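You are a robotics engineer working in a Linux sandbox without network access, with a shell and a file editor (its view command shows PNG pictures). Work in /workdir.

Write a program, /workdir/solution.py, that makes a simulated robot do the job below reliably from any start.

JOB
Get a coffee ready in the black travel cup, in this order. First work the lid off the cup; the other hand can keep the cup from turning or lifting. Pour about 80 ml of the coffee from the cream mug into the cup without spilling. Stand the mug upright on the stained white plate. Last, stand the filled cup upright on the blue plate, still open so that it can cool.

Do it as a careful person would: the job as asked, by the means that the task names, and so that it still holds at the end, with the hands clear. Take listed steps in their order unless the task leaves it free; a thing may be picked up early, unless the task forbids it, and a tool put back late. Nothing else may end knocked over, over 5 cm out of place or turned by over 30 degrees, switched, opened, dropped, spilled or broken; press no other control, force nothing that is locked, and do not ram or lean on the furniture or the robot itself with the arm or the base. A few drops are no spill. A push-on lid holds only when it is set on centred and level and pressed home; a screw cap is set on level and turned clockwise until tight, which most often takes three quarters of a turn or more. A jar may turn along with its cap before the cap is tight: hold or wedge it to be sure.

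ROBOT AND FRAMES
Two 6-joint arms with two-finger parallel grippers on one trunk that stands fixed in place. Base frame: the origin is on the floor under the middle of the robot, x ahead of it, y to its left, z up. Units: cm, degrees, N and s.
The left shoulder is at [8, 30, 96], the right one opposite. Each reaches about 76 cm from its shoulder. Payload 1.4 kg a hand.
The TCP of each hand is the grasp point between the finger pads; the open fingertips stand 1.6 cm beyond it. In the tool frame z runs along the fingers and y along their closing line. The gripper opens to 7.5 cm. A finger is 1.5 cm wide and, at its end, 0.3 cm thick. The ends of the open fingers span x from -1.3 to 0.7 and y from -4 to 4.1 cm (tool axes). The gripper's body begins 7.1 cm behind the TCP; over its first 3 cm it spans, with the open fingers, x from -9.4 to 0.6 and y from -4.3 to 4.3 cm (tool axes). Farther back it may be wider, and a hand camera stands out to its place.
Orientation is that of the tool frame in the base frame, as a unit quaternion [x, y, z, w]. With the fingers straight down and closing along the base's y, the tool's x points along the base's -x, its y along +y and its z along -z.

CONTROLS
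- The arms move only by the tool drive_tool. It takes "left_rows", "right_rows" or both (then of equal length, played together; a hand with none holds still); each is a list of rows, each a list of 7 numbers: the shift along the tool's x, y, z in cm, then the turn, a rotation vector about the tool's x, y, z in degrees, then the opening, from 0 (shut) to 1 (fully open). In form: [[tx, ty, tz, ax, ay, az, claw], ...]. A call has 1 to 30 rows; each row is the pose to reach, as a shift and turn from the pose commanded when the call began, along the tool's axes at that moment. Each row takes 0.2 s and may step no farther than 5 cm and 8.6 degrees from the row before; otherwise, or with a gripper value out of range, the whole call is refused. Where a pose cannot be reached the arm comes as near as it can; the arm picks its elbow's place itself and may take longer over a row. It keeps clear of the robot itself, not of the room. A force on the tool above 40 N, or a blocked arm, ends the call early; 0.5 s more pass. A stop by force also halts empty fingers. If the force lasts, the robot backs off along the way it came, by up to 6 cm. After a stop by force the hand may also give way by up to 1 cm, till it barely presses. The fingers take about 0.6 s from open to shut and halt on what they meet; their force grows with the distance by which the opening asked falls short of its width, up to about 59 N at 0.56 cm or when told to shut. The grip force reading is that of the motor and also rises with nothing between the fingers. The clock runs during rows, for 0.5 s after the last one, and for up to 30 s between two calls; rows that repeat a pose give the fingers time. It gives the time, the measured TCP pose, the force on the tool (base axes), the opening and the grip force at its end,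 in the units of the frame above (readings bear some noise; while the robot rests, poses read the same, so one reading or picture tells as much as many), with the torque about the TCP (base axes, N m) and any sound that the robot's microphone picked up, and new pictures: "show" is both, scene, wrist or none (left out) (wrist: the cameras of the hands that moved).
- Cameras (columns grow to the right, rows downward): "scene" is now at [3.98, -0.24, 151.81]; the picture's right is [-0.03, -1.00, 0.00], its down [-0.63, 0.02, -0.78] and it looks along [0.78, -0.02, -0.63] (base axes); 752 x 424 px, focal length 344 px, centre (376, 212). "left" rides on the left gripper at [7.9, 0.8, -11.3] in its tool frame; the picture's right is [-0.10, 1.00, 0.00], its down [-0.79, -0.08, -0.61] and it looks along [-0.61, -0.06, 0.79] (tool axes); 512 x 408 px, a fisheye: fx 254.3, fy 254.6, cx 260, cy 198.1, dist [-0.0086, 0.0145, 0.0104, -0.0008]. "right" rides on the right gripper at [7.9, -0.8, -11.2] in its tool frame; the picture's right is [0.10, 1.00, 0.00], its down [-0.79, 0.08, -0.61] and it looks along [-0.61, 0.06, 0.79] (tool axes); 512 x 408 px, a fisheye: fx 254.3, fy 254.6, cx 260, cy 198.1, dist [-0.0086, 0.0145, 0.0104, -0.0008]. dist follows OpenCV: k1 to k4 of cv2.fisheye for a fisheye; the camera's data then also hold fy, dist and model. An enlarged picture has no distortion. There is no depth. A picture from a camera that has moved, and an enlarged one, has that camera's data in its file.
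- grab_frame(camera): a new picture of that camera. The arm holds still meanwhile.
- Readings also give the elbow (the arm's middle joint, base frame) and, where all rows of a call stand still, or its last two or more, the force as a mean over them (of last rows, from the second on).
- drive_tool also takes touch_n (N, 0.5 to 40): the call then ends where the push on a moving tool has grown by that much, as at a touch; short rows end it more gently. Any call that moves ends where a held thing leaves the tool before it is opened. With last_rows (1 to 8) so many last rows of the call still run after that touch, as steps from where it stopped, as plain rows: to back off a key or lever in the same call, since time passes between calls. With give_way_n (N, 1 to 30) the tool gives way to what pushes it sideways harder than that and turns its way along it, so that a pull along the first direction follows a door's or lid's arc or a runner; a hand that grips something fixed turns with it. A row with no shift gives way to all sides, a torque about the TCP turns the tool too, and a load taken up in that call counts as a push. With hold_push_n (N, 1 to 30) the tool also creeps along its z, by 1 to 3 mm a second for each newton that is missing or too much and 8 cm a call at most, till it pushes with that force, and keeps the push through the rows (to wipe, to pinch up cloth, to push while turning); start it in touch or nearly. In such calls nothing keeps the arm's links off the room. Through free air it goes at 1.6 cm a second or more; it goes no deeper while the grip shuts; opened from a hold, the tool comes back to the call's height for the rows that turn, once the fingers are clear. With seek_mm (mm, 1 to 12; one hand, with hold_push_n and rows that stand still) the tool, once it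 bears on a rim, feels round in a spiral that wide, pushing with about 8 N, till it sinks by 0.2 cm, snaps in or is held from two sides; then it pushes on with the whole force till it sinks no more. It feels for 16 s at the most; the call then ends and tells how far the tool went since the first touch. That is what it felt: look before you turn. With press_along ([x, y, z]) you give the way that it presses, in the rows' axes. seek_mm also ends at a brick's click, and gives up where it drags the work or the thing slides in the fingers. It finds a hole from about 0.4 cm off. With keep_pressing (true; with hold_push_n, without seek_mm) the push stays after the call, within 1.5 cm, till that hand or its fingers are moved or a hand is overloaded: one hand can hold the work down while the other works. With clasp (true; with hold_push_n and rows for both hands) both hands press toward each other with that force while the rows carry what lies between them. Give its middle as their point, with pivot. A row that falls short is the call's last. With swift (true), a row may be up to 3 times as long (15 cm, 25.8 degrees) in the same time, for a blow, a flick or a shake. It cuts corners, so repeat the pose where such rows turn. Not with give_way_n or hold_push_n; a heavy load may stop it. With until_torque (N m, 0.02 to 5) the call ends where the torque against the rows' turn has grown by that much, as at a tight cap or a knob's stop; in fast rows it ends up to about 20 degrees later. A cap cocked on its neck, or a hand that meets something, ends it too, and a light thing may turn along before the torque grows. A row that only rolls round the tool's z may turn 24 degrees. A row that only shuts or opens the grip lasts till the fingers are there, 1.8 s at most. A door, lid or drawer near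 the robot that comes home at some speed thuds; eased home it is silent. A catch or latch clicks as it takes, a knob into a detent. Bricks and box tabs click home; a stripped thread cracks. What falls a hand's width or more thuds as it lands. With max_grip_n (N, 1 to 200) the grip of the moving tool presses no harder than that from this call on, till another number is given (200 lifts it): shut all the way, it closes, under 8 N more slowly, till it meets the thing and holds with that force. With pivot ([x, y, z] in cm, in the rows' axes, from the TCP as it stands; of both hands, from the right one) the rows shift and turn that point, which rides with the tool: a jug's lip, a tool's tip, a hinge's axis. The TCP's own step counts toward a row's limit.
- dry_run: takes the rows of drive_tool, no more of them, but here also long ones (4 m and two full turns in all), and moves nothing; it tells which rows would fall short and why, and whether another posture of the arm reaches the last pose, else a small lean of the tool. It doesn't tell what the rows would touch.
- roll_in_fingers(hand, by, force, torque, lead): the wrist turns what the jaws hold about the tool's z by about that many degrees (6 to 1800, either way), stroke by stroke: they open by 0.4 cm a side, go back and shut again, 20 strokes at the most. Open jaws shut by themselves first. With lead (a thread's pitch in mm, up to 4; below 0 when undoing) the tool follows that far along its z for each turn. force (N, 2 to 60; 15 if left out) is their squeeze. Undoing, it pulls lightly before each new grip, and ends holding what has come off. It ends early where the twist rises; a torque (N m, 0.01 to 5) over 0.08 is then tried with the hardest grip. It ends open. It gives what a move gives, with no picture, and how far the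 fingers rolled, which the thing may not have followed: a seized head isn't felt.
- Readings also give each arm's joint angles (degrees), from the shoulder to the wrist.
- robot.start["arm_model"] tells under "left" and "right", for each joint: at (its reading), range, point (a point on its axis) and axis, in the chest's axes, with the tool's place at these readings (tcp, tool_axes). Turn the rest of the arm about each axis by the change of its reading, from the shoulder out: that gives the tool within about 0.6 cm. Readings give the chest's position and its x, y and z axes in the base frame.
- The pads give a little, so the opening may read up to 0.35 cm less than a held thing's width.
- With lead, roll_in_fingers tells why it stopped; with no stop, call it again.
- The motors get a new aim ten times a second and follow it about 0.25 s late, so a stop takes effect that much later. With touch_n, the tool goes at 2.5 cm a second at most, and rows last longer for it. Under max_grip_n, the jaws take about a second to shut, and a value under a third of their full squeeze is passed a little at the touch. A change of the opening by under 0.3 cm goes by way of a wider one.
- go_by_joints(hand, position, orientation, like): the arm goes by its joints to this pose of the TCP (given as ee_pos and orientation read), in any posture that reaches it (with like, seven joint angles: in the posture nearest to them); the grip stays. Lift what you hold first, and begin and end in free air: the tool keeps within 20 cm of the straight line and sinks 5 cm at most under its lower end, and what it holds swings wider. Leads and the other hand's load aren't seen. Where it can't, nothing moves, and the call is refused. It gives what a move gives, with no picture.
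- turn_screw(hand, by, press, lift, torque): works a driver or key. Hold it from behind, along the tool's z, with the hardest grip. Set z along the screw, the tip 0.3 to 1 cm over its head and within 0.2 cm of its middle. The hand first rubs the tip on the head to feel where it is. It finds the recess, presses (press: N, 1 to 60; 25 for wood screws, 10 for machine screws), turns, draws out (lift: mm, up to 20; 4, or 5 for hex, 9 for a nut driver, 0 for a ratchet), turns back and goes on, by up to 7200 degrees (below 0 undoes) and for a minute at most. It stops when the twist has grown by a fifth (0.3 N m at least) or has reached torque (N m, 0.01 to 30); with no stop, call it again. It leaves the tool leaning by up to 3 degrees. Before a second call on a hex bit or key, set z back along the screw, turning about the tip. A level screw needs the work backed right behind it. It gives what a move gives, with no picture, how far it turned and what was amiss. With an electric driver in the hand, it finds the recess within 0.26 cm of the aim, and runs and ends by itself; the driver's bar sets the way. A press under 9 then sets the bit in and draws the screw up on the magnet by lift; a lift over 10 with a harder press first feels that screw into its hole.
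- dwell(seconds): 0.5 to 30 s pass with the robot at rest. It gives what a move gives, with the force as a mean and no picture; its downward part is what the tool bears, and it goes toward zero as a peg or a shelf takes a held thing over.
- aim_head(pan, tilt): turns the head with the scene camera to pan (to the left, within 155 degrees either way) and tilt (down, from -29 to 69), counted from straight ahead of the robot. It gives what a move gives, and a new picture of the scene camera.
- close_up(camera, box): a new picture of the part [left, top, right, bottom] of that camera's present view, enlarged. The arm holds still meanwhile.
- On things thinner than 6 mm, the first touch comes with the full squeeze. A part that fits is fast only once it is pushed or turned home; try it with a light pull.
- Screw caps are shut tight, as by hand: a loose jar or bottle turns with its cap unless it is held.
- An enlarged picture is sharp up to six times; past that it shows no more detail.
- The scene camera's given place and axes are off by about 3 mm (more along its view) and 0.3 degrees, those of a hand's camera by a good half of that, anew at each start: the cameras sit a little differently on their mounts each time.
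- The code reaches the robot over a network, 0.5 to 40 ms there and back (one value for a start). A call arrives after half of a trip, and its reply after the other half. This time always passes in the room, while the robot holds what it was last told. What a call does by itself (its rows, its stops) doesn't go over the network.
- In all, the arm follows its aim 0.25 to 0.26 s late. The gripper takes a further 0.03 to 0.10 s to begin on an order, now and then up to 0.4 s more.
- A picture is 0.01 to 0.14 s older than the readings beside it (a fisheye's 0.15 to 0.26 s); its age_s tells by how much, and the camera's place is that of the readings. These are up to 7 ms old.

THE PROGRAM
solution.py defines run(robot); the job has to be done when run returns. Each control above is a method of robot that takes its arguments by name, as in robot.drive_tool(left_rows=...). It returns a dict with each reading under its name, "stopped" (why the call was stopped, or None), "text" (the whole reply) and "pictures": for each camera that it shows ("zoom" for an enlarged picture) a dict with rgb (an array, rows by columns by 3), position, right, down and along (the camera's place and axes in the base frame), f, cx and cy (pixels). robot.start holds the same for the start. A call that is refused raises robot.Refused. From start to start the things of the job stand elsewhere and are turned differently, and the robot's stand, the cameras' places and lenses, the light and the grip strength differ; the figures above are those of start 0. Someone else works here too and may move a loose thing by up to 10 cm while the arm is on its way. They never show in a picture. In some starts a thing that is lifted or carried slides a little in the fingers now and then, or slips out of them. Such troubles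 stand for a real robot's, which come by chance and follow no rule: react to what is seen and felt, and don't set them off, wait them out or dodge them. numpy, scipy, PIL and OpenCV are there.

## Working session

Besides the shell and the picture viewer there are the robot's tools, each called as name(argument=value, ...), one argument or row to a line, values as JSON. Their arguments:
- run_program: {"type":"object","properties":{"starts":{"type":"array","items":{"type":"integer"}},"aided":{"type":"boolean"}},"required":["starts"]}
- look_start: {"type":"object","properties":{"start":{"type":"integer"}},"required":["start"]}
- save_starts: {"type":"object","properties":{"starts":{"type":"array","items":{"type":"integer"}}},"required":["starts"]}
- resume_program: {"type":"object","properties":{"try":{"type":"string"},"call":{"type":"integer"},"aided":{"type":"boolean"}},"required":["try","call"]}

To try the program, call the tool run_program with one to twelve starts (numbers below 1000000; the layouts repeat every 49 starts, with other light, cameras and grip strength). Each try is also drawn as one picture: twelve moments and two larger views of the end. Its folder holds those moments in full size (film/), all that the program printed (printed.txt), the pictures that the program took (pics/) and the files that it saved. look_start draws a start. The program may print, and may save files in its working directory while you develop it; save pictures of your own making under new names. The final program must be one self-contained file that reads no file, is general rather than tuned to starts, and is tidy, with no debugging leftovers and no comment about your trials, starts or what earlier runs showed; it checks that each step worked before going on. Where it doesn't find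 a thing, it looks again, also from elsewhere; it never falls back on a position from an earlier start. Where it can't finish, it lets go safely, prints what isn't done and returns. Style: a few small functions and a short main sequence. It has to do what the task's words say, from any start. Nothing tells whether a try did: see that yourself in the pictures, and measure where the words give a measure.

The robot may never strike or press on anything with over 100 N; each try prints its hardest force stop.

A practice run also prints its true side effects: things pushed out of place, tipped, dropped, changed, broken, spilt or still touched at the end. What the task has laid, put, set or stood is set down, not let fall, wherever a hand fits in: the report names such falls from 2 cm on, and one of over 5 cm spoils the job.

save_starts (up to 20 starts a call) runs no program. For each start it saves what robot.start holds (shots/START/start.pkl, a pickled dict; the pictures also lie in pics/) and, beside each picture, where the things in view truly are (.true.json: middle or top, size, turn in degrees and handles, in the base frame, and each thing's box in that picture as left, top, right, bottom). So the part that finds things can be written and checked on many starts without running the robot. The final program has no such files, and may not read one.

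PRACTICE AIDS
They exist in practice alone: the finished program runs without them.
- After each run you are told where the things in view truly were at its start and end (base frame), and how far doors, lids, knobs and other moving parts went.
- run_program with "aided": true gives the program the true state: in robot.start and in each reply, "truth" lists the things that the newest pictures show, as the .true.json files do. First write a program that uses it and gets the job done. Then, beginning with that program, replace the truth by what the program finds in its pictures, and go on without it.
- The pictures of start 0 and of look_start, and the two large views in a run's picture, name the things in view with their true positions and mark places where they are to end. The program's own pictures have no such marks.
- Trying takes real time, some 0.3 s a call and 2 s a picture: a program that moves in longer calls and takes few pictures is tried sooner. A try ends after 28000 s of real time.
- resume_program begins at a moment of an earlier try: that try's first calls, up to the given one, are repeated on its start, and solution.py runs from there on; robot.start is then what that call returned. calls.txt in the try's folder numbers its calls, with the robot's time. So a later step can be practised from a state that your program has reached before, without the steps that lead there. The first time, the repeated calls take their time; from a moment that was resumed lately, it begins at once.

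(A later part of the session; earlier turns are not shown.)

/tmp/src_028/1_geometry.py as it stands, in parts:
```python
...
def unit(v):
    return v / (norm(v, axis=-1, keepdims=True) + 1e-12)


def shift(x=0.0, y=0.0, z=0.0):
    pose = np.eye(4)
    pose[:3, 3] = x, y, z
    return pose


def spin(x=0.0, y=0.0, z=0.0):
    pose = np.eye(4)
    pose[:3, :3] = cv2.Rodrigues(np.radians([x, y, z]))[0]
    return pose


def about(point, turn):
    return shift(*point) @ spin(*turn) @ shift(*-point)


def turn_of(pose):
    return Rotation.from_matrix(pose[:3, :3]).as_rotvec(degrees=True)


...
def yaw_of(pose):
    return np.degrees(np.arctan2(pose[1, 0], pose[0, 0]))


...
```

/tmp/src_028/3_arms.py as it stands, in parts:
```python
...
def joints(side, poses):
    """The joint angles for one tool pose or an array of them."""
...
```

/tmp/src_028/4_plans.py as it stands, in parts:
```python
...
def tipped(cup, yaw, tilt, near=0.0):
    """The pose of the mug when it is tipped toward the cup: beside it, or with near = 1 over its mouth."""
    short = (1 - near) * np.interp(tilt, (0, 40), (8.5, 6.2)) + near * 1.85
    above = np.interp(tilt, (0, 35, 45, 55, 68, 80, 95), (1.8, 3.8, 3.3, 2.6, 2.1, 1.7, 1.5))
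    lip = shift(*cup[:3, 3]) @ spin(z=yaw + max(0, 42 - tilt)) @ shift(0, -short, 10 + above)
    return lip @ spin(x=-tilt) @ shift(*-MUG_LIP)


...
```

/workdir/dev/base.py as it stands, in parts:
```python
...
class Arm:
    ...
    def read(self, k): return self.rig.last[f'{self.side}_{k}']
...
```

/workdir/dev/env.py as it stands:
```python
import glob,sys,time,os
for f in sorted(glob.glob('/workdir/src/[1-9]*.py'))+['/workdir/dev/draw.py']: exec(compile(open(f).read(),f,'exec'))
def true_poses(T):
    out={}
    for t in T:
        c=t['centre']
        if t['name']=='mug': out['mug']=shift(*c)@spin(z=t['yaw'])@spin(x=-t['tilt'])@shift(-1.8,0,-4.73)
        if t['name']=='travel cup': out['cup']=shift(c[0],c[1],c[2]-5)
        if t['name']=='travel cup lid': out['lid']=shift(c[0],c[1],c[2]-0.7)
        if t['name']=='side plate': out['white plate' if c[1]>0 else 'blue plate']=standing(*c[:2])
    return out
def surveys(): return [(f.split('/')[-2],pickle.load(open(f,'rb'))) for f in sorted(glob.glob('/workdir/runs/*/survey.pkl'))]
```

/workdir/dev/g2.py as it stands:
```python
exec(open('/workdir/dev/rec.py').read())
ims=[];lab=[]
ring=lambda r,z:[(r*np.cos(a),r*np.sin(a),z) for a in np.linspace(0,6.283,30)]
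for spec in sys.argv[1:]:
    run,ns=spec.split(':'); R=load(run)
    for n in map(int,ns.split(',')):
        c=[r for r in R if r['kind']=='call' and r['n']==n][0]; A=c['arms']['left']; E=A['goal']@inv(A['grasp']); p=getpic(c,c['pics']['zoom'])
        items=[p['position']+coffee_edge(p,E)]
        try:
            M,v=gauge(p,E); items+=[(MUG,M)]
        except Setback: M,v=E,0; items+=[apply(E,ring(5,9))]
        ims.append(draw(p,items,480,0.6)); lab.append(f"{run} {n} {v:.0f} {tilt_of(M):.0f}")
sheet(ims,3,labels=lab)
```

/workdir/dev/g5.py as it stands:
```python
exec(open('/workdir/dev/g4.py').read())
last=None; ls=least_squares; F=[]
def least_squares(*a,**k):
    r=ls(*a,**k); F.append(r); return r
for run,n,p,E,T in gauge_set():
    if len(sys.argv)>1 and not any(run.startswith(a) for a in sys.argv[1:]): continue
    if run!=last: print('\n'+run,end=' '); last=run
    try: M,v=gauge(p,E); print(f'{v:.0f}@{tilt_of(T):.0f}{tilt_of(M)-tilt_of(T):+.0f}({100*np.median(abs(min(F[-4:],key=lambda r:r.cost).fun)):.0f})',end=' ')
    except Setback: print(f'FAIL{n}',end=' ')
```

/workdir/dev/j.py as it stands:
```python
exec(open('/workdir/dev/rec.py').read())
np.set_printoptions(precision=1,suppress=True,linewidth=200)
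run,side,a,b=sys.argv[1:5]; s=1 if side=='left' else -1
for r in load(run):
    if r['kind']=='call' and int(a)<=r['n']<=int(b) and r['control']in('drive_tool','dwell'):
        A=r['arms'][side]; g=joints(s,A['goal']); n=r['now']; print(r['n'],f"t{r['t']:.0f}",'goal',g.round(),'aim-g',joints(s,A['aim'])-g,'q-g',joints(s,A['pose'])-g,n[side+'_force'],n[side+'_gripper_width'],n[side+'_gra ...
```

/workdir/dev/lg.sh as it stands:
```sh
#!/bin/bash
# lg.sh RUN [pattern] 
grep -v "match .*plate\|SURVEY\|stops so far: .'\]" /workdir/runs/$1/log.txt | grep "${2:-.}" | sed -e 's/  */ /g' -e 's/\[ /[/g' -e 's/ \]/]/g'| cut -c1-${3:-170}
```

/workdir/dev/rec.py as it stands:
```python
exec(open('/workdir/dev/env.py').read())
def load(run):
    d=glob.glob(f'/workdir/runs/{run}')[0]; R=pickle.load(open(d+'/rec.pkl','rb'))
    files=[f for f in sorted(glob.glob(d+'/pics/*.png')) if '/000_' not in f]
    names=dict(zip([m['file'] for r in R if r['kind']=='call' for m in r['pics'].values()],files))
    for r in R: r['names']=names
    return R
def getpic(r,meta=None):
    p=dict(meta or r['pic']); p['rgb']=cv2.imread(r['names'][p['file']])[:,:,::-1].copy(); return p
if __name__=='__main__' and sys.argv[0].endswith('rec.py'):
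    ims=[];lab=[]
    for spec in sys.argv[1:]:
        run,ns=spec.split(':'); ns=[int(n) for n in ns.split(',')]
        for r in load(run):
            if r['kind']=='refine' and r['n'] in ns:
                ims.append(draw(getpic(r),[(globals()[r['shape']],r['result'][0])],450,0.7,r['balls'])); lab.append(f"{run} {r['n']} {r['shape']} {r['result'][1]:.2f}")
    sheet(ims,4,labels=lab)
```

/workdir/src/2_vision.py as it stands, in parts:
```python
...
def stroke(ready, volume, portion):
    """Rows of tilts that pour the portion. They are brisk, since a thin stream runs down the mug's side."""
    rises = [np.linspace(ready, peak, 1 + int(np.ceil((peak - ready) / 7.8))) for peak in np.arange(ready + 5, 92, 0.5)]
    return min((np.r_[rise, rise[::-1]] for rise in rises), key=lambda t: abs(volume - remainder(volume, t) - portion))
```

run_program(
  starts=[9,54,56,57,13,17,18,19,49,59,114,63],
  aided=true,
)

```text
start 9: the program ran to its end; ended at 369 s after 223 calls; force stops 0; side effects: none; picture: runs/029_start9/film.png
truly, at the start (base frame, cm): travel cup middle [59.5, 0.8, 96.4], turned -35.0 degrees; mug middle [42.0, 10.6, 96.1], turned 72.0 degrees; side plate middle [48.9, 34.2, 92.4], turned 105.0 degrees; side plate middle [44.7, -27.1, 92.4], turned -6.0 degrees; utensil drawer middle [57.6, 31.5, 75.9], slid to 0.0 (shut 0.0, open 38.0); coffee pod middle [66.5, 40.5, 93.6], turned -90.0 degrees; travel cup lid middle [59.5, 0.8, 101.0], turned -35.0 degrees
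truly, at the end (base frame, cm): travel cup middle [45.0, -26.5, 97.0], turned -24.0 degrees; mug middle [47.9, 35.7, 96.8], turned 168.0 degrees; side plate middle [48.9, 34.2, 92.4], turned 105.0 degrees; side plate middle [44.7, -27.1, 92.4], turned -6.0 degrees
truly, parts that move: utensil drawer slides from 0 (shut) to 380 (open) mm: 0 at the start, 0 to 0 on the way, 0 at the end; coffee drawer slides from 0 (shut) to 380 (open) mm: 0 at the start, 0 to 0 on the way, 0 at the end
About 79 ml poured.

start 54: the program ran to its end; ended at 370 s after 229 calls; force stops 0; side effects: none; picture: runs/029_start54/film.png
truly, at the start (base frame, cm): travel cup middle [45.2, -1.3, 96.4], turned -41.0 degrees; mug middle [55.9, 12.0, 96.1], turned -148.0 degrees; side plate middle [49.2, 30.7, 92.4], turned -83.0 degrees; side plate middle [47.0, -39.5, 92.4], turned 126.0 degrees; utensil drawer middle [57.6, 26.5, 75.9], slid to 0.0 (shut 0.0, open 38.0); travel cup lid middle [45.2, -1.3, 101.0], turned -41.0 degrees; coffee drawer middle [57.6, -38.5, 75.9], slid to 0.0 (shut 0.0, open 38.0); coffee pod middle [66.5, 35.5, 93.6], turned -90.0 degrees; coffee pod middle [74.0, 35.5, 93.6], turned -50.0 degrees
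truly, at the end (base frame, cm): travel cup middle [48.0, -39.6, 97.0], turned -42.0 degrees; mug middle [48.0, 30.5, 96.8], turned 179.0 degrees; side plate middle [49.2, 30.7, 92.4], turned -83.0 degrees; side plate middle [47.0, -39.5, 92.4], turned 126.0 degrees
truly, parts that move: utensil drawer slides from 0 (shut) to 380 (open) mm: 0 at the start, 0 to 0 on the way, 0 at the end; coffee drawer slides from 0 (shut) to 380 (open) mm: 0 at the start, 0 to 0 on the way, 0 at the end
Setback: stopped in row 9 (left hand): the held thing left the tool; the commanded pose is now the measured one.
Setback: the mug hangs too loosely in the fingers.
About 80 ml poured.

start 56: the program ran to its end; ended at 349 s after 207 calls; force stops 0; side effects: none; picture: runs/029_start56/film.png
truly, at the start (base frame, cm): travel cup middle [50.5, -16.4, 96.4], turned -21.0 degrees; mug middle [70.9, 1.5, 96.1], turned -168.0 degrees; side plate middle [56.2, 28.8, 92.4], turned -75.0 degrees; side plate middle [69.6, -27.6, 92.4], turned -174.0 degrees; travel cup lid middle [50.5, -16.4, 101.0], turned -21.0 degrees; coffee drawer middle [67.6, -43.5, 75.9], slid to 0.0 (shut 0.0, open 38.0); utensil drawer middle [67.6, 21.5, 75.9], slid to 0.0 (shut 0.0, open 38.0)
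truly, at the end (base frame, cm): travel cup middle [71.0, -27.5, 97.0], turned -21.0 degrees; mug middle [56.2, 28.6, 96.8], turned -173.0 degrees; side plate middle [56.2, 28.8, 92.4], turned -75.0 degrees; side plate middle [69.6, -27.6, 92.4], turned -174.0 degrees; travel cup lid middle [62.0, 47.2, 92.1], turned 68.0 degrees
truly, parts that move: coffee drawer slides from 0 (shut) to 380 (open) mm: 0 at the start, 0 to 0 on the way, 0 at the end; utensil drawer slides from 0 (shut) to 380 (open) mm: 0 at the start, 0 to 0 on the way, 0 at the end
About 80 ml poured.

start 57: the program ran to its end; ended at 316 s after 194 calls; force stops 0; side effects: none; picture: runs/029_start57/film.png
truly, at the start (base frame, cm): travel cup middle [61.1, 3.0, 96.4], turned 14.0 degrees; mug middle [44.1, 9.8, 96.1], turned 165.0 degrees; side plate middle [49.7, 32.5, 92.4], turned 101.0 degrees; side plate middle [51.0, -31.3, 92.4], turned -111.0 degrees; utensil drawer middle [57.6, 31.5, 75.9], slid to 0.0 (shut 0.0, open 38.0); coffee drawer middle [57.6, -33.5, 75.9], slid to 0.0 (shut 0.0, open 38.0); coffee pod middle [66.5, 40.5, 93.6], turned -90.0 degrees; travel cup lid middle [61.1, 3.0, 101.0], turned 14.0 degrees; coffee pod middle [74.0, 40.5, 93.6], turned -50.0 degrees
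truly, at the end (base frame, cm): travel cup middle [51.9, -31.5, 97.0], turned 2.0 degrees; mug middle [48.7, 32.4, 96.8], turned 161.0 degrees; side plate middle [49.7, 32.5, 92.4], turned 101.0 degrees; side plate middle [51.0, -31.3, 92.4], turned -111.0 degrees; travel cup lid middle [58.3, 48.5, 92.1], turned 43.0 degrees; coffee pod middle [66.5, 40.5, 93.6], turned -90.0 degrees
truly, parts that move: utensil drawer slides from 0 (shut) to 380 (open) mm: 0 at the start, 0 to 0 on the way, 0 at the end; coffee drawer slides from 0 (shut) to 380 (open) mm: 0 at the start, 0 to 0 on the way, 0 at the end
About 80 ml poured.

start 13: the program ran to its end; ended at 387 s after 230 calls; force stops 0; side effects: none; picture: runs/029_start13/film.png
truly, at the start (base frame, cm): travel cup middle [48.5, -1.2, 96.4], turned -40.0 degrees; mug middle [49.4, 12.4, 96.1], turned -138.0 degrees; side plate middle [48.5, 41.7, 92.4], turned -87.0 degrees; side plate middle [54.9, -19.2, 92.4], turned -77.0 degrees; utensil drawer middle [57.6, 31.5, 75.9], slid to 0.0 (shut 0.0, open 38.0); coffee drawer middle [57.6, -33.5, 75.9], slid to 0.0 (shut 0.0, open 38.0); travel cup lid middle [48.5, -1.2, 101.0], turned -40.0 degrees; coffee pod middle [66.5, 40.5, 93.6], turned -90.0 degrees; coffee pod middle [74.0, 40.5, 93.6], turned -50.0 degrees
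truly, at the end (base frame, cm): travel cup middle [54.7, -18.1, 97.0], turned -33.0 degrees; mug middle [47.5, 41.6, 96.8], turned 159.0 degrees; side plate middle [48.5, 41.7, 92.4], turned -87.0 degrees; side plate middle [54.9, -19.2, 92.4], turned -77.0 degrees; coffee pod middle [66.5, 40.5, 93.6], turned -90.0 degrees
truly, parts that move: utensil drawer slides from 0 (shut) to 380 (open) mm: 0 at the start, 0 to 0 on the way, 0 at the end; coffee drawer slides from 0 (shut) to 380 (open) mm: 0 at the start, 0 to 0 on the way, 0 at the end
About 81 ml poured.

start 17: the program ran to its end; ended at 379 s after 233 calls; force stops 0; side effects: none; picture: runs/029_start17/film.png
truly, at the start (base frame, cm): travel cup middle [55.7, 4.2, 96.4], turned -65.0 degrees; mug middle [43.5, 14.5, 96.1], turned 67.0 degrees; side plate middle [53.0, 33.0, 92.4], turned -90.0 degrees; side plate middle [51.6, -27.4, 92.4], turned -103.0 degrees; coffee drawer middle [57.6, -33.5, 75.9], slid to 0.0 (shut 0.0, open 38.0); utensil drawer middle [57.6, 31.5, 75.9], slid to 0.0 (shut 0.0, open 38.0); coffee pod middle [66.5, 40.5, 93.6], turned -90.0 degrees; travel cup lid middle [55.7, 4.2, 101.0], turned -65.0 degrees; coffee pod middle [74.0, 40.5, 93.6], turned -50.0 degrees
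truly, at the end (base frame, cm): travel cup middle [51.5, -26.8, 97.0], turned -57.0 degrees; mug middle [51.5, 33.2, 96.8], turned 170.0 degrees; side plate middle [53.0, 33.0, 92.4], turned -90.0 degrees; side plate middle [51.6, -27.4, 92.4], turned -103.0 degrees
truly, parts that move: coffee drawer slides from 0 (shut) to 380 (open) mm: 0 at the start, 0 to 0 on the way, 0 at the end; utensil drawer slides from 0 (shut) to 380 (open) mm: 0 at the start, 0 to 0 on the way, 0 at the end
About 79 ml poured.

start 18: the program ran to its end; ended at 338 s after 199 calls; force stops 0; side effects: none; picture: runs/029_start18/film.png
truly, at the start (base frame, cm): travel cup middle [54.0, -2.3, 96.4], turned -22.0 degrees; mug middle [55.7, 11.8, 96.1], turned 20.0 degrees; side plate middle [61.2, 34.2, 92.4], turned 81.0 degrees; side plate middle [70.9, -21.3, 92.4], turned -77.0 degrees; utensil drawer middle [67.6, 31.5, 75.9], slid to 0.0 (shut 0.0, open 38.0); coffee drawer middle [67.6, -33.5, 75.9], slid to 0.0 (shut 0.0, open 38.0); travel cup lid middle [54.0, -2.3, 101.0], turned -22.0 degrees; coffee pod middle [76.5, 40.5, 93.6], turned -90.0 degrees
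truly, at the end (base frame, cm): travel cup middle [71.3, -21.2, 97.0], turned -21.0 degrees; mug middle [60.4, 35.5, 96.8], turned 142.0 degrees; side plate middle [61.2, 34.2, 92.4], turned 81.0 degrees; side plate middle [70.9, -21.3, 92.4], turned -77.0 degrees
truly, parts that move: utensil drawer slides from 0 (shut) to 380 (open) mm: 0 at the start, 0 to 0 on the way, 0 at the end; coffee drawer slides from 0 (shut) to 380 (open) mm: 0 at the start, 0 to 0 on the way, 0 at the end
About 79 ml poured.

start 19: the program ran to its end; ended at 368 s after 215 calls; force stops 0; side effects: none; picture: runs/029_start19/film.png
truly, at the start (base frame, cm): travel cup middle [59.7, -2.6, 96.4], turned -139.0 degrees; mug middle [47.2, 1.3, 96.1], turned -111.0 degrees; side plate middle [49.1, 33.8, 92.4], turned 152.0 degrees; side plate middle [46.0, -27.3, 92.4], turned -71.0 degrees; utensil drawer middle [57.6, 31.5, 75.9], slid to 0.0 (shut 0.0, open 38.0); coffee pod middle [66.5, 40.5, 93.6], turned -90.0 degrees; travel cup lid middle [59.7, -2.6, 101.0], turned -139.0 degrees
truly, at the end (base frame, cm): travel cup middle [46.3, -26.7, 97.0], turned -136.0 degrees; mug middle [48.2, 34.9, 96.8], turned 159.0 degrees; side plate middle [49.1, 33.8, 92.4], turned 152.0 degrees; side plate middle [46.0, -27.3, 92.4], turned -71.0 degrees; travel cup lid middle [44.2, 51.7, 92.1], turned -103.0 degrees
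truly, parts that move: utensil drawer slides from 0 (shut) to 380 (open) mm: 0 at the start, 0 to 0 on the way, 0 at the end; coffee drawer slides from 0 (shut) to 380 (open) mm: 0 at the start, 0 to 0 on the way, 0 at the end
About 82 ml poured.

start 49: the program ran to its end; ended at 468 s after 276 calls; force stops 0; side effects: none; picture: runs/029_start49/film.png
truly, at the start (base frame, cm): travel cup middle [61.1, -11.5, 96.4], turned 45.0 degrees; mug middle [57.5, 6.4, 96.1], turned 62.0 degrees; side plate middle [63.7, 34.6, 92.4], turned 0.0 degrees; side plate middle [67.6, -34.8, 92.4], turned -78.0 degrees; travel cup lid middle [61.1, -11.5, 101.0], turned 45.0 degrees; utensil drawer middle [72.6, 26.5, 75.9], slid to 0.0 (shut 0.0, open 38.0); coffee drawer middle [72.6, -38.5, 75.9], slid to 0.0 (shut 0.0, open 38.0); coffee pod middle [81.5, 35.5, 93.6], turned -90.0 degrees
truly, at the end (base frame, cm): travel cup middle [67.4, -35.6, 97.0], turned 55.0 degrees; mug middle [63.0, 36.0, 96.8], turned 140.0 degrees; side plate middle [63.7, 34.6, 92.4], turned 0.0 degrees; side plate middle [67.6, -34.8, 92.4], turned -78.0 degrees; travel cup lid middle [57.0, 52.8, 92.1], turned 92.0 degrees
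truly, parts that move: utensil drawer slides from 0 (shut) to 380 (open) mm: 0 at the start, 0 to 0 on the way, 0 at the end; coffee drawer slides from 0 (shut) to 380 (open) mm: 0 at the start, 0 to 0 on the way, 0 at the end
Setback: stopped in row 15 (left hand): the held thing left the tool; the commanded pose is now the measured one.
About 78 ml poured.

start 59: the program ran to its end; ended at 387 s after 231 calls; force stops 0; side effects: none; picture: runs/029_start59/film.png
truly, at the start (base frame, cm): travel cup middle [46.3, -7.9, 96.4], turned 108.0 degrees; mug middle [58.4, 3.4, 96.1], turned -94.0 degrees; side plate middle [48.2, 24.9, 92.4], turned -134.0 degrees; side plate middle [52.1, -38.8, 92.4], turned 98.0 degrees; travel cup lid middle [46.3, -7.9, 101.0], turned 108.0 degrees; coffee drawer middle [57.6, -43.5, 75.9], slid to 0.0 (shut 0.0, open 38.0); utensil drawer middle [57.6, 21.5, 75.9], slid to 0.0 (shut 0.0, open 38.0); coffee pod middle [66.5, 30.5, 93.6], turned -90.0 degrees; pod jar middle [69.0, 49.0, 97.5], turned -28.0 degrees; pod jar lid middle [69.0, 49.0, 102.8], turned -28.0 degrees; food can middle [73.0, 39.0, 96.8], turned -90.0 degrees
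truly, at the end (base frame, cm): travel cup middle [52.5, -40.1, 97.0], turned 110.0 degrees; mug middle [47.4, 25.3, 96.8], turned 172.0 degrees; side plate middle [48.2, 24.9, 92.4], turned -134.0 degrees; side plate middle [52.1, -38.8, 92.4], turned 98.0 degrees
truly, parts that move: coffee drawer slides from 0 (shut) to 380 (open) mm: 0 at the start, 0 to 0 on the way, 0 at the end; utensil drawer slides from 0 (shut) to 380 (open) mm: 0 at the start, 0 to 0 on the way, 0 at the end
About 81 ml poured.

start 114: the program ran to its end; ended at 413 s after 258 calls; force stops 0; side effects: none; picture: runs/029_start114/film.png
truly, at the start (base frame, cm): travel cup middle [52.7, -15.4, 96.4], turned 31.0 degrees; mug middle [46.7, 3.4, 96.1], turned 174.0 degrees; side plate middle [46.2, 30.9, 92.4], turned 162.0 degrees; side plate middle [57.2, -34.4, 92.4], turned 11.0 degrees; travel cup lid middle [52.7, -15.4, 101.0], turned 31.0 degrees; coffee drawer middle [57.6, -43.5, 75.9], slid to 0.0 (shut 0.0, open 38.0)
truly, at the end (base frame, cm): travel cup middle [57.8, -34.0, 97.0], turned 28.0 degrees; mug middle [45.1, 31.0, 96.8], turned 152.0 degrees; side plate middle [46.2, 30.9, 92.4], turned 162.0 degrees; side plate middle [57.2, -34.4, 92.4], turned 11.0 degrees; pod jar lid middle [69.0, 49.0, 102.8], turned -28.0 degrees
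truly, parts that move: coffee drawer slides from 0 (shut) to 380 (open) mm: 0 at the start, 0 to 0 on the way, 0 at the end; utensil drawer slides from 0 (shut) to 380 (open) mm: 0 at the start, 0 to 0 on the way, 0 at the end
Setback: the mug hangs too loosely in the fingers.
Setback: the mug hangs too loosely in the fingers.
About 80 ml poured.

start 63: the program ran to its end; ended at 342 s after 198 calls; force stops 0; side effects: none; picture: runs/029_start63/film.png
truly, at the start (base frame, cm): travel cup middle [60.1, -8.9, 96.4], turned 143.0 degrees; mug middle [73.3, 7.8, 96.1], turned 159.0 degrees; side plate middle [62.0, 30.9, 92.4], turned -65.0 degrees; side plate middle [65.2, -37.1, 92.4], turned 68.0 degrees; travel cup lid middle [60.1, -8.9, 101.0], turned 143.0 degrees; utensil drawer middle [72.6, 26.5, 75.9], slid to 0.0 (shut 0.0, open 38.0); coffee drawer middle [72.6, -38.5, 75.9], slid to 0.0 (shut 0.0, open 38.0); coffee pod middle [81.5, 35.5, 93.6], turned -90.0 degrees
truly, at the end (base frame, cm): travel cup middle [65.5, -37.3, 97.0], turned 144.0 degrees; mug middle [61.4, 32.0, 96.8], turned 160.0 degrees; side plate middle [62.0, 30.9, 92.4], turned -65.0 degrees; side plate middle [65.2, -37.1, 92.4], turned 68.0 degrees; travel cup lid middle [57.3, 49.8, 92.1], turned -180.0 degrees
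truly, parts that move: utensil drawer slides from 0 (shut) to 380 (open) mm: 0 at the start, 0 to 0 on the way, 0 at the end; coffee drawer slides from 0 (shut) to 380 (open) mm: 0 at the start, 0 to 0 on the way, 0 at the end
About 70 ml poured.
```

```bash
cd /workdir; rm -rf /tmp/src_029; cp -r src /tmp/src_029; dev/lg.sh 029_start63 "TAKE mug\|gauge\|stroke\|hang" 110; dev/lg.sh 028_start14 "TAKE mug\|gauge\|stroke" 110;  for s in 54 114 49; do echo $s; dev/lg.sh 029_start$s "TAKE mug\|note\|hang\|SETB" 105; done
```

```text
[101] TAKE mug BY_HANDLE 1 h-21/d34 (74.5,7.0,0.0;159) > None q [-18. 49. 56. 19. -3. 2.]
[117] hang [0.6 -0. -0.5] 2.7 0.81 read (74.4,7.3,0.8;159) true [74.7 7.4 91.8] yaw 159.0 tilt 2 foot 0.2
[120] hang [0.3 -0.1 -0.3] 1.5 0.97 read (60.9,-0.0,1.8;157) true [61.4 -0.4 93.1] yaw 156.0 tilt 1 foot 1.6
[124] gauge ml 122.5 tilt 38 39.8 lip d [0.39 -1.08 0.65] turn [-1.8 -1. 0.] true tilt 40
[127] gauge ml 120.8 tilt 48 48.6 lip d [0.25 0.02 -0.22] turn [-0.6 -0.4 -0.] true tilt 48
[130] gauge ml 119.9 tilt 52 51.9 lip d [-0.03 0.36 -0.77] turn [0.1 -1.2 0.] true tilt 51
[133] gauge ml 121.7 tilt 52 52.6 lip d [0.17 -0.01 -0.25] turn [-0.6 0. -0.] true tilt 52
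[134] stroke [52. 120.8 80.] peak 82.0
[138] gauge ml 50.4 tilt 59 59.0 lip d [-0.29 0.19 -0.43] turn [0. -0.7 0.] true tilt 58
[141] gauge ml 50.6 tilt 59 59.3 lip d [-0.1 -0.14 -0.09] turn [-0.3 0. 0.] true tilt 58
[145] hang [0.3 -0.1 -0.2] 1.5 0.71 read (60.9,0.2,2.6;157) true [61.4 -0.1 93.9] yaw 156.0 tilt 1 foot 2.4
[148] hang [0.3 -0. -0.2] 1.6 0.84 read (61.1,11.6,2.7;158) true [61.9 11.7 94.1] yaw 158.0 tilt 1 foot 2.5
[152] hang [0.4 -0.1 -0.1] 0.8 0.99 read (61.8,30.9,5.1;160) true [62.6 31.4 96.5] yaw 160.0 tilt 2 foot 4.9
[11] TAKE mug BY_HANDLE 1 h-23/d30 (76.2,7.8,0.0;157) > (67.5,8.0,0.0;155) q [-16. 49. 57. 14. -6. 3.]
[138] TAKE mug BY_HANDLE 1 h-27/d38 (67.0,7.5,0.0;153) > None q [-18. 34. 80. 14. -7. 5.]
[164] gauge ml 102.3 tilt 38 40.6 lip d [-0.23 0.08 -0.64] turn [-2.6 -1.5 0.] true tilt 39
[167] gauge ml 124.8 tilt 48 47.2 lip d [-0.1 0.25 0.08] turn [0.8 -1. -0.] true tilt 46
[170] gauge ml 119.0 tilt 52 51.8 lip d [-0.23 0.36 -0.25] turn [0.2 -0.7 -0.] true tilt 51
[173] gauge ml 116.2 tilt 52 52.0 lip d [-0.13 -0.04 0.1] turn [0. 1.1 -0.] true tilt 51
[174] stroke [52. 119. 80.] peak 82.5
[178] gauge ml 42.4 tilt 59 60.3 lip d [-0.22 0.22 -0.24] turn [-1.3 -0.2 0.] true tilt 58
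[181] gauge ml 45.1 tilt 59 58.1 lip d [-0.15 0.01 -0.22] turn [0.9 -0.1 0.] true tilt 56
54
[11] TAKE mug BY_RIM 1 h12/d40 (57.6,13.4,0.0;-148) > (52.2,11.0,0.0;155) q [-20. 26. 78. 30. 24. -22.]
[25] note ['stopped in row 9 (left hand): the held thing left the tool; the commanded pose is now the mea
[69] note ['heard: pop']
[95] TAKE mug BY_HANDLE 1 h4/d38 (58.3,13.8,0.0;-176) > None q [-27. 16. 106. 11. 24. -20.]
[112] hang [0.4 0.2 -1.1] 18.7 0.91 read (58.5,13.7,2.9;-176) true [58.6 13.5 93.6] yaw -176.0 tilt 8 foo
[114] hang [0. 0.1 -0.1] 9.0 0.92 read (58.5,13.7,2.9;-176) true [58.6 13.5 93.6] yaw -176.0 tilt 8 foot 
[129] TAKE mug BY_HANDLE 1 h1/d38 (58.9,13.8,0.0;-179) > None q [-25. 16. 106. 10. 20. -17.]
[144] hang [-0.1 0. -0.] 0 0.94 read (59.1,13.8,2.2;-179) true [59. 13.5 93.7] yaw 180.0 tilt 0 foot 2.3
[147] hang [-0.2 -0. -0.] 0 0.97 read (51.7,9.7,2.1;147) true [51.1 9.5 93.8] yaw 146.0 tilt 1 foot 2.2
[172] hang [-0.1 -0. 0.] 0.0 0.97 read (51.7,9.7,3.1;147) true [51.2 9.6 94.7] yaw 146.0 tilt 1 foot 3.2
[175] hang [-0.1 -0. -0.] 0.5 0.99 read (51.3,13.3,3.0;153) true [50.8 13.1 94.6] yaw 152.0 tilt 1 foot 3
[179] hang [-0.1 -0. -0.] 0.1 0.97 read (49.4,31.1,4.7;180) true [49.3 30.5 96.5] yaw 180.0 tilt 1 foot 4
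114
[71] note ['heard: pop']
[96] TAKE mug BY_HANDLE 1 h-6/d38 (48.3,3.6,0.0;174) > None q [-45. 8. 115. 13. 30. -26.]
[112] hang [-0. 0.1 0.4] 0 0.97 read (48.6,3.2,2.4;174) true [48.9 2.9 93.5] yaw 178.0 tilt 0 foot 2.0
[115] hang [-0.6 0.2 3.7] 11.2 1.0 read (51.7,-1.4,5.9;137) true [50. -0.3 92.1] yaw 142.0 tilt 8 foot -0
[117] hang [-0.2 -0. 0.3] 7.4 1.0 read (51.7,-1.1,2.1;137) true [50. -0.4 92.1] yaw 142.0 tilt 8 foot -0.
[131] TAKE mug BY_HANDLE 1 h-38/d38 (49.9,0.2,0.0;142) > None q [-32. 8. 116. 4. -5. 4.]
[146] hang [-0.9 0. 2.9] 9.8 0.99 read (50.9,-1.5,4.2;141) true [50.1 -0.9 91.9] yaw 145.0 tilt 6 foot -0
[148] hang [-0.2 -0. 0.2] 7.0 0.98 read (50.4,-1.1,1.2;141) true [50.1 -0.9 91.9] yaw 145.0 tilt 6 foot -
[162] TAKE mug BY_HANDLE 1 h-32/d38 (49.7,-0.3,0.0;148) > None q [-36. 8. 115. 4. 3. -2.]
[178] hang [-0.1 0. 0.2] 1.1 0.96 read (49.7,-1.0,2.6;147) true [49.8 -1. 93.8] yaw 150.0 tilt 0 foot 2.3
[181] hang [-0.3 0. 0.2] 1.3 0.97 read (49.0,-0.7,2.5;137) true [48.8 -0.7 93.6] yaw 140.0 tilt 1 foot 2.
[206] hang [-0.2 -0.2 0.1] 9.6 0.99 read (48.8,-0.6,3.4;137) true [48.6 -1. 93.9] yaw 138.0 tilt 8 foot 1
[209] hang [-0.1 -0.2 0.1] 9.2 0.99 read (47.9,11.3,3.1;141) true [47.7 10.8 93.8] yaw 143.0 tilt 8 foot 
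[213] hang [-0.1 -0.2 0.1] 11.0 0.95 read (46.4,31.3,6.6;149) true [46.4 30.1 97.6] yaw 151.0 tilt 8 foot
49
[11] TAKE mug BY_RIM 1 h-77/d25 (55.6,4.5,0.0;63) > (59.8,11.0,0.0;140) q [-17. 29. 80. 23. -51. 36.]
[31] note ['stopped in row 15 (left hand): the held thing left the tool; the commanded pose is now the me
[44] TAKE mug BY_RIM 1 h-73/d30 (55.0,4.3,0.0;87) > (61.8,8.0,0.0;140) q [-20. 28. 80. 27. -44. 34.]
[144] note ['heard: pop']
[172] TAKE mug BY_HANDLE 1 h-39/d38 (61.6,8.2,0.0;141) > None q [-14. 24. 94. 12. -19. 15.]
[187] hang [-0.2 -0.1 -0.1] 1.1 0.97 read (61.6,8.4,1.6;142) true [62.5 8.5 92.8] yaw 142.0 tilt 1 foot 1
[190] hang [-0.4 0. -0.2] 7.3 0.97 read (59.8,0.4,2.2;157) true [60.6 0.6 93.1] yaw 157.0 tilt 4 foot 1.1
[221] hang [-0.4 0. 0.1] 7.7 0.97 read (59.9,0.6,2.7;157) true [60.8 0.9 93.3] yaw 157.0 tilt 8 foot 1.0
[224] hang [-0.3 -0. 0.] 8.1 1.0 read (61.1,15.3,2.6;149) true [62.1 15.7 93.3] yaw 150.0 tilt 8 foot 1.0
[228] hang [-0.2 0. -1.3] 22.0 0.95 read (62.6,34.1,6.3;140) true [63.7 34.5 96.7] yaw 140.0 tilt 8 foot 
```

```bash
cd /workdir && python3 dev/g5.py 029 | sed 's/([0-9]*)//g'; echo; python3 dev/j.py 029_start63 left 131 137 | cut -c1-150;  python3 dev/g2.py 029_start63:133,141 029_start9:166 2>&1 | tail -1; grep -h stroke runs/029*/log.txt | awk '{printf "%s ", $NF}'
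```

```text
029_start114 93@35+0 122@47-0 120@52+0 123@53-1 39@60+1 42@58+1 
029_start13 96@36-0 120@48-1 119@52-0 119@53-1 38@60+0 38@58+1 
029_start17 99@37+1 121@48-0 121@52-1 119@53-0 118@52+1 118@52+0 40@59+1 41@57+2 
029_start18 129@39-1 119@48-0 122@52-1 119@53-0 119@52-1 42@59+1 40@58+1 
029_start19 126@39-0 122@49-0 123@52-0 125@52+0 41@60+0 41@58+0 
029_start49 88@39-1 110@48-0 115@52-1 117@52-1 117@52-0 119@52-0 40@59-0 38@59-0 
029_start54 126@35+0 120@48-0 121@52-0 117@53-1 40@59+1 40@58+1 
029_start56 127@41+0 120@48+0 125@52-0 122@52-0 121@53-0 121@52+0 41@58+2 40@58+1 
029_start57 97@35+1 119@47+0 122@52-1 120@52-0 41@60-0 40@59+1 
029_start59 106@37-0 117@48-1 120@52-1 117@53-0 36@60+0 35@59-0 
029_start63 123@40-0 121@48+1 120@51+1 122@52+1 50@58+1 51@58+1 
029_start9 114@41-0 120@48-1 121@53-1 120@53-0 42@59+1 41@59+1 
131 t238 goal [-26.  43.  66.   5. -11.  60.] aim-g [ 0.  -1.5 -1.1 -6.6 -0.4  0.1] q-g [ 0.1 -0.1  0.3 -0.2  0.1  0.4] [1.5, -1.0, -2.0] 1.38 59.1
132 t240 goal [-26.  43.  66.   5. -11.  60.] aim-g [ 0.  -1.5 -1.1 -6.6 -0.4  0.1] q-g [ 0.1 -0.1  0.4 -0.3  0.1  0.4] [0.3, -0.8, -2.2] 1.38 59.1
135 t246 goal [-26.  42.  66.   5. -11.  60.] aim-g [ 0.  -1.1 -0.8 -5.3 -0.3  0.1] q-g [ 0.1  0.1  0.1 -0.1 -0.2  0.2] [-2.5, 1.2, -1.6] 1.38 59.0
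136 t248 goal [-27.  41.  71.  -2.  -8.  65.] aim-g [-0.  -1.1 -0.8 -5.5 -0.2  0.1] q-g [ 0.2  0.8  0.3 -0.2 -0.2  0.3] [2.2, -1.7, -1.6] 1.38 59.1
137 t250 goal [-27.  41.  71.  -2.  -8.  65.] aim-g [-0.  -1.1 -0.8 -5.5 -0.2  0.1] q-g [ 0.2  0.8  0.2 -0.1 -0.2  0.4] [2.3, -0.8, -2.3] 1.38 59.1
KeyError: 'zoom'
82.0 82.5 82.5 82.5 82.0 83.0 82.5 82.0 82.5 83.0 82.0 82.5 
```

```bash
cd /workdir && cat > /tmp/x.py <<'E'
exec(open('/workdir/dev/rec.py').read())
import re
for d in sorted(glob.glob('/workdir/runs/02[89]*/log.txt')):
    run=d.split('/')[-2]; L=open(d).read(); m=re.search(r'\[(\d+)\] stroke.*peak (\S+)',L)
    if not m: continue
    n=int(m[1]); R={r['n']:r for r in load(run) if r['kind']=='call'}
    A=R[n+1]['arms']['left']; E=A['goal']@inv(A['grasp']); cup=R[n]['room']['cup']; yaw=round(yaw_of(E))
    q=joints(1,np.array([tipped(cup,yaw,t,1)@A['grasp'] for t in (52,float(m[2]))]))
    after=[float(x) for x in re.findall(r'gauge ml (\S+) tilt 59',L)][:2]
    print(run[4:],'peak',m[2],'dt',round(R[n+1]['t']-R[n]['t'],1),'yaw',yaw,'q',q[1].round().astype(int),'dq',(q[1]-q[0]).round().astype(int),'left',round(np.mean(after)+4*(float(m[2])-82.5)))
E
python3 /tmp/x.py | sed 's/  */ /g'; python3 dev/g2.py 029_start63:133,138,141
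```

```text
start1 peak 83.0 dt 6.4 yaw 95 q [-34 25 106 -37 -15 84] dq [ -3 -2 18 -35 7 19] left 44
start11 peak 83.0 dt 6.2 yaw 105 q [-30 -1 138 -42 -8 85] dq [ -5 -1 18 -36 9 20] left 39
start12 peak 83.0 dt 6.4 yaw 110 q [-21 11 121 -36 -11 85] dq [ -4 -3 18 -35 9 18] left 37
start14 peak 82.5 dt 6.3 yaw 115 q [-35 36 88 -28 9 82] dq [ -3 -2 17 -33 10 24] left 44
start15 peak 83.5 dt 6.5 yaw 105 q [-27 18 112 -35 -6 84] dq [ -4 -4 23 -40 9 19] left 38
start2 peak 83.0 dt 6.3 yaw 105 q [-29 12 124 -43 -7 86] dq [ -4 -1 18 -36 8 20] left 37
start3 peak 83.0 dt 6.2 yaw 100 q [-33 12 124 -44 -9 87] dq [ -4 -1 19 -37 8 20] left 39
start4 peak 82.5 dt 6.4 yaw 105 q [-29 9 127 -39 -8 84] dq [ -3 -1 16 -34 9 19] left 40
start6 peak 81.5 dt 6.4 yaw 110 q [-32 -10 146 -45 -4 87] dq [ -6 1 17 -34 9 21] left 35
start114 peak 82.0 dt 5.9 yaw 95 q [-41 11 127 -47 -8 88] dq [ -4 1 17 -35 7 20] left 38
start13 peak 82.5 dt 6.4 yaw 115 q [-28 -12 146 -42 -3 86] dq [ -6 -1 16 -32 11 22] left 38
start17 peak 82.5 dt 6.2 yaw 105 q [-27 6 129 -39 -10 88] dq [ -4 -1 18 -36 9 18] left 41
start18 peak 82.5 dt 6.2 yaw 105 q [-22 21 111 -39 -17 86] dq [ -3 -2 17 -34 6 18] left 41
start19 peak 82.0 dt 6.3 yaw 110 q [-25 -8 142 -39 -14 83] dq [ -5 -2 16 -30 9 20] left 39
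start49 peak 83.0 dt 6.2 yaw 115 q [-33 30 95 -31 0 86] dq [ -4 -2 15 -28 9 24] left 41
start54 peak 82.5 dt 6.2 yaw 105 q [-29 6 131 -44 -7 87] dq [ -4 0 17 -36 8 19] left 40
start56 peak 82.0 dt 6.3 yaw 105 q [-40 30 91 -22 3 83] dq [ -4 -5 20 -32 11 22] left 39
start57 peak 82.5 dt 6.1 yaw 100 q [-36 2 137 -47 -6 87] dq [ -4 1 17 -37 8 20] left 40
start59 peak 83.0 dt 6.5 yaw 95 q [-34 16 118 -40 -9 88] dq [ -3 -2 20 -39 8 18] left 38
start63 peak 82.0 dt 6.2 yaw 115 q [-33 33 92 -28 2 82] dq [ -3 -2 15 -28 9 23] left 48
start9 peak 82.5 dt 6.2 yaw 110 q [-21 7 127 -36 -13 83] dq [ -4 -2 15 -31 9 18] left 41
```

View /workdir/pics/m.png

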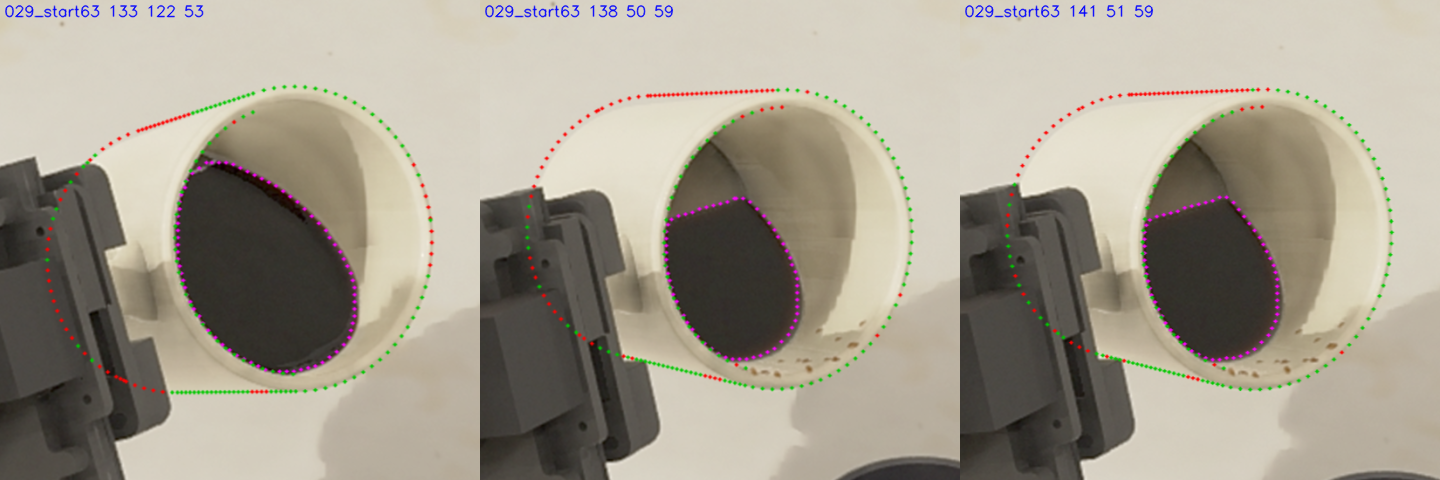

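```bash
cd /workdir && cat src/1_geometry.py > solution.py && cat >> solution.py <<'E'
def run(robot):
    s = robot.start
    P = shift(*s['left_ee_pos']) @ spin(*Rotation.from_quat(s['left_orientation']).as_rotvec(degrees=True))
    axis = unit(P[:3, 2] * [1, 1, 0])
    goals = [shift(0.8 * k, 0.8 * k, 0.4 * k) @ P for k in range(1, 7)]
    goals += [about(goals[-1][:3, 3], axis * a) @ goals[-1] for a in list(range(6, 55, 6)) + [54] * 12]
    r = robot.drive_tool(left_rows=[np.r_[(inv(P) @ g)[:3, 3], turn_of(inv(P) @ g), 0].tolist() for g in goals], show='scene')
    print([t['tilt'] for t in r['truth'] if t['name'] == 'mug'])
E
grep gauge runs/029_start59/log.txt | tail -1 | cut -c1-40
```

```text
[173]  gauge ml 35.3 tilt 59 58.9 lip d 
```

resume_program(
  try="029_start63",
  call=141,
  aided=true,
)

```text
start 63: the program ran to its end; ended at 260 s after 1 calls; force stops 0; side effects: used mug tipped; spilled 51 ml or g; used mug is still touched; something was spilt; picture: runs/030_start63/film.png
truly, at the start (base frame, cm): travel cup middle [60.1, -8.9, 96.4], turned 143.0 degrees; mug middle [73.3, 7.8, 96.1], turned 159.0 degrees; side plate middle [62.0, 30.9, 92.4], turned -65.0 degrees; side plate middle [65.2, -37.1, 92.4], turned 68.0 degrees; travel cup lid middle [60.1, -8.9, 101.0], turned 143.0 degrees; utensil drawer middle [72.6, 26.5, 75.9], slid to 0.0 (shut 0.0, open 38.0); coffee drawer middle [72.6, -38.5, 75.9], slid to 0.0 (shut 0.0, open 38.0); coffee pod middle [81.5, 35.5, 93.6], turned -90.0 degrees
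truly, at the end (base frame, cm): travel cup middle [56.8, -11.3, 96.4], turned 143.0 degrees; mug middle [73.5, 1.6, 103.9], turned 128.0 degrees; side plate middle [62.0, 30.9, 92.4], turned -65.0 degrees; side plate middle [65.2, -37.1, 92.4], turned 68.0 degrees; cereal bowl middle [94.0, 24.0, 94.8], turned -90.0 degrees; coffee pod middle [81.5, 35.5, 93.6], turned -90.0 degrees; sponge middle [103.0, 11.0, 93.0]; utensil drawer middle [72.6, 26.5, 75.9], slid to 0.0 (shut 0.0, open 38.0); coffee pod middle [89.0, 35.5, 93.6], turned -50.0 degrees; can lid middle [88.0, 44.0, 102.4], turned -90.0 degrees; teaspoon middle [108.0, 0.0, 92.1], turned -20.0 degrees; food can middle [88.0, 44.0, 96.8], turned -90.0 degrees
truly, parts that move: utensil drawer slides from 0 (shut) to 380 (open) mm: 0 at the start, 0 to 0 on the way, 0 at the end; coffee drawer slides from 0 (shut) to 380 (open) mm: 0 at the start, 0 to 0 on the way, 0 at the end
[107]
```

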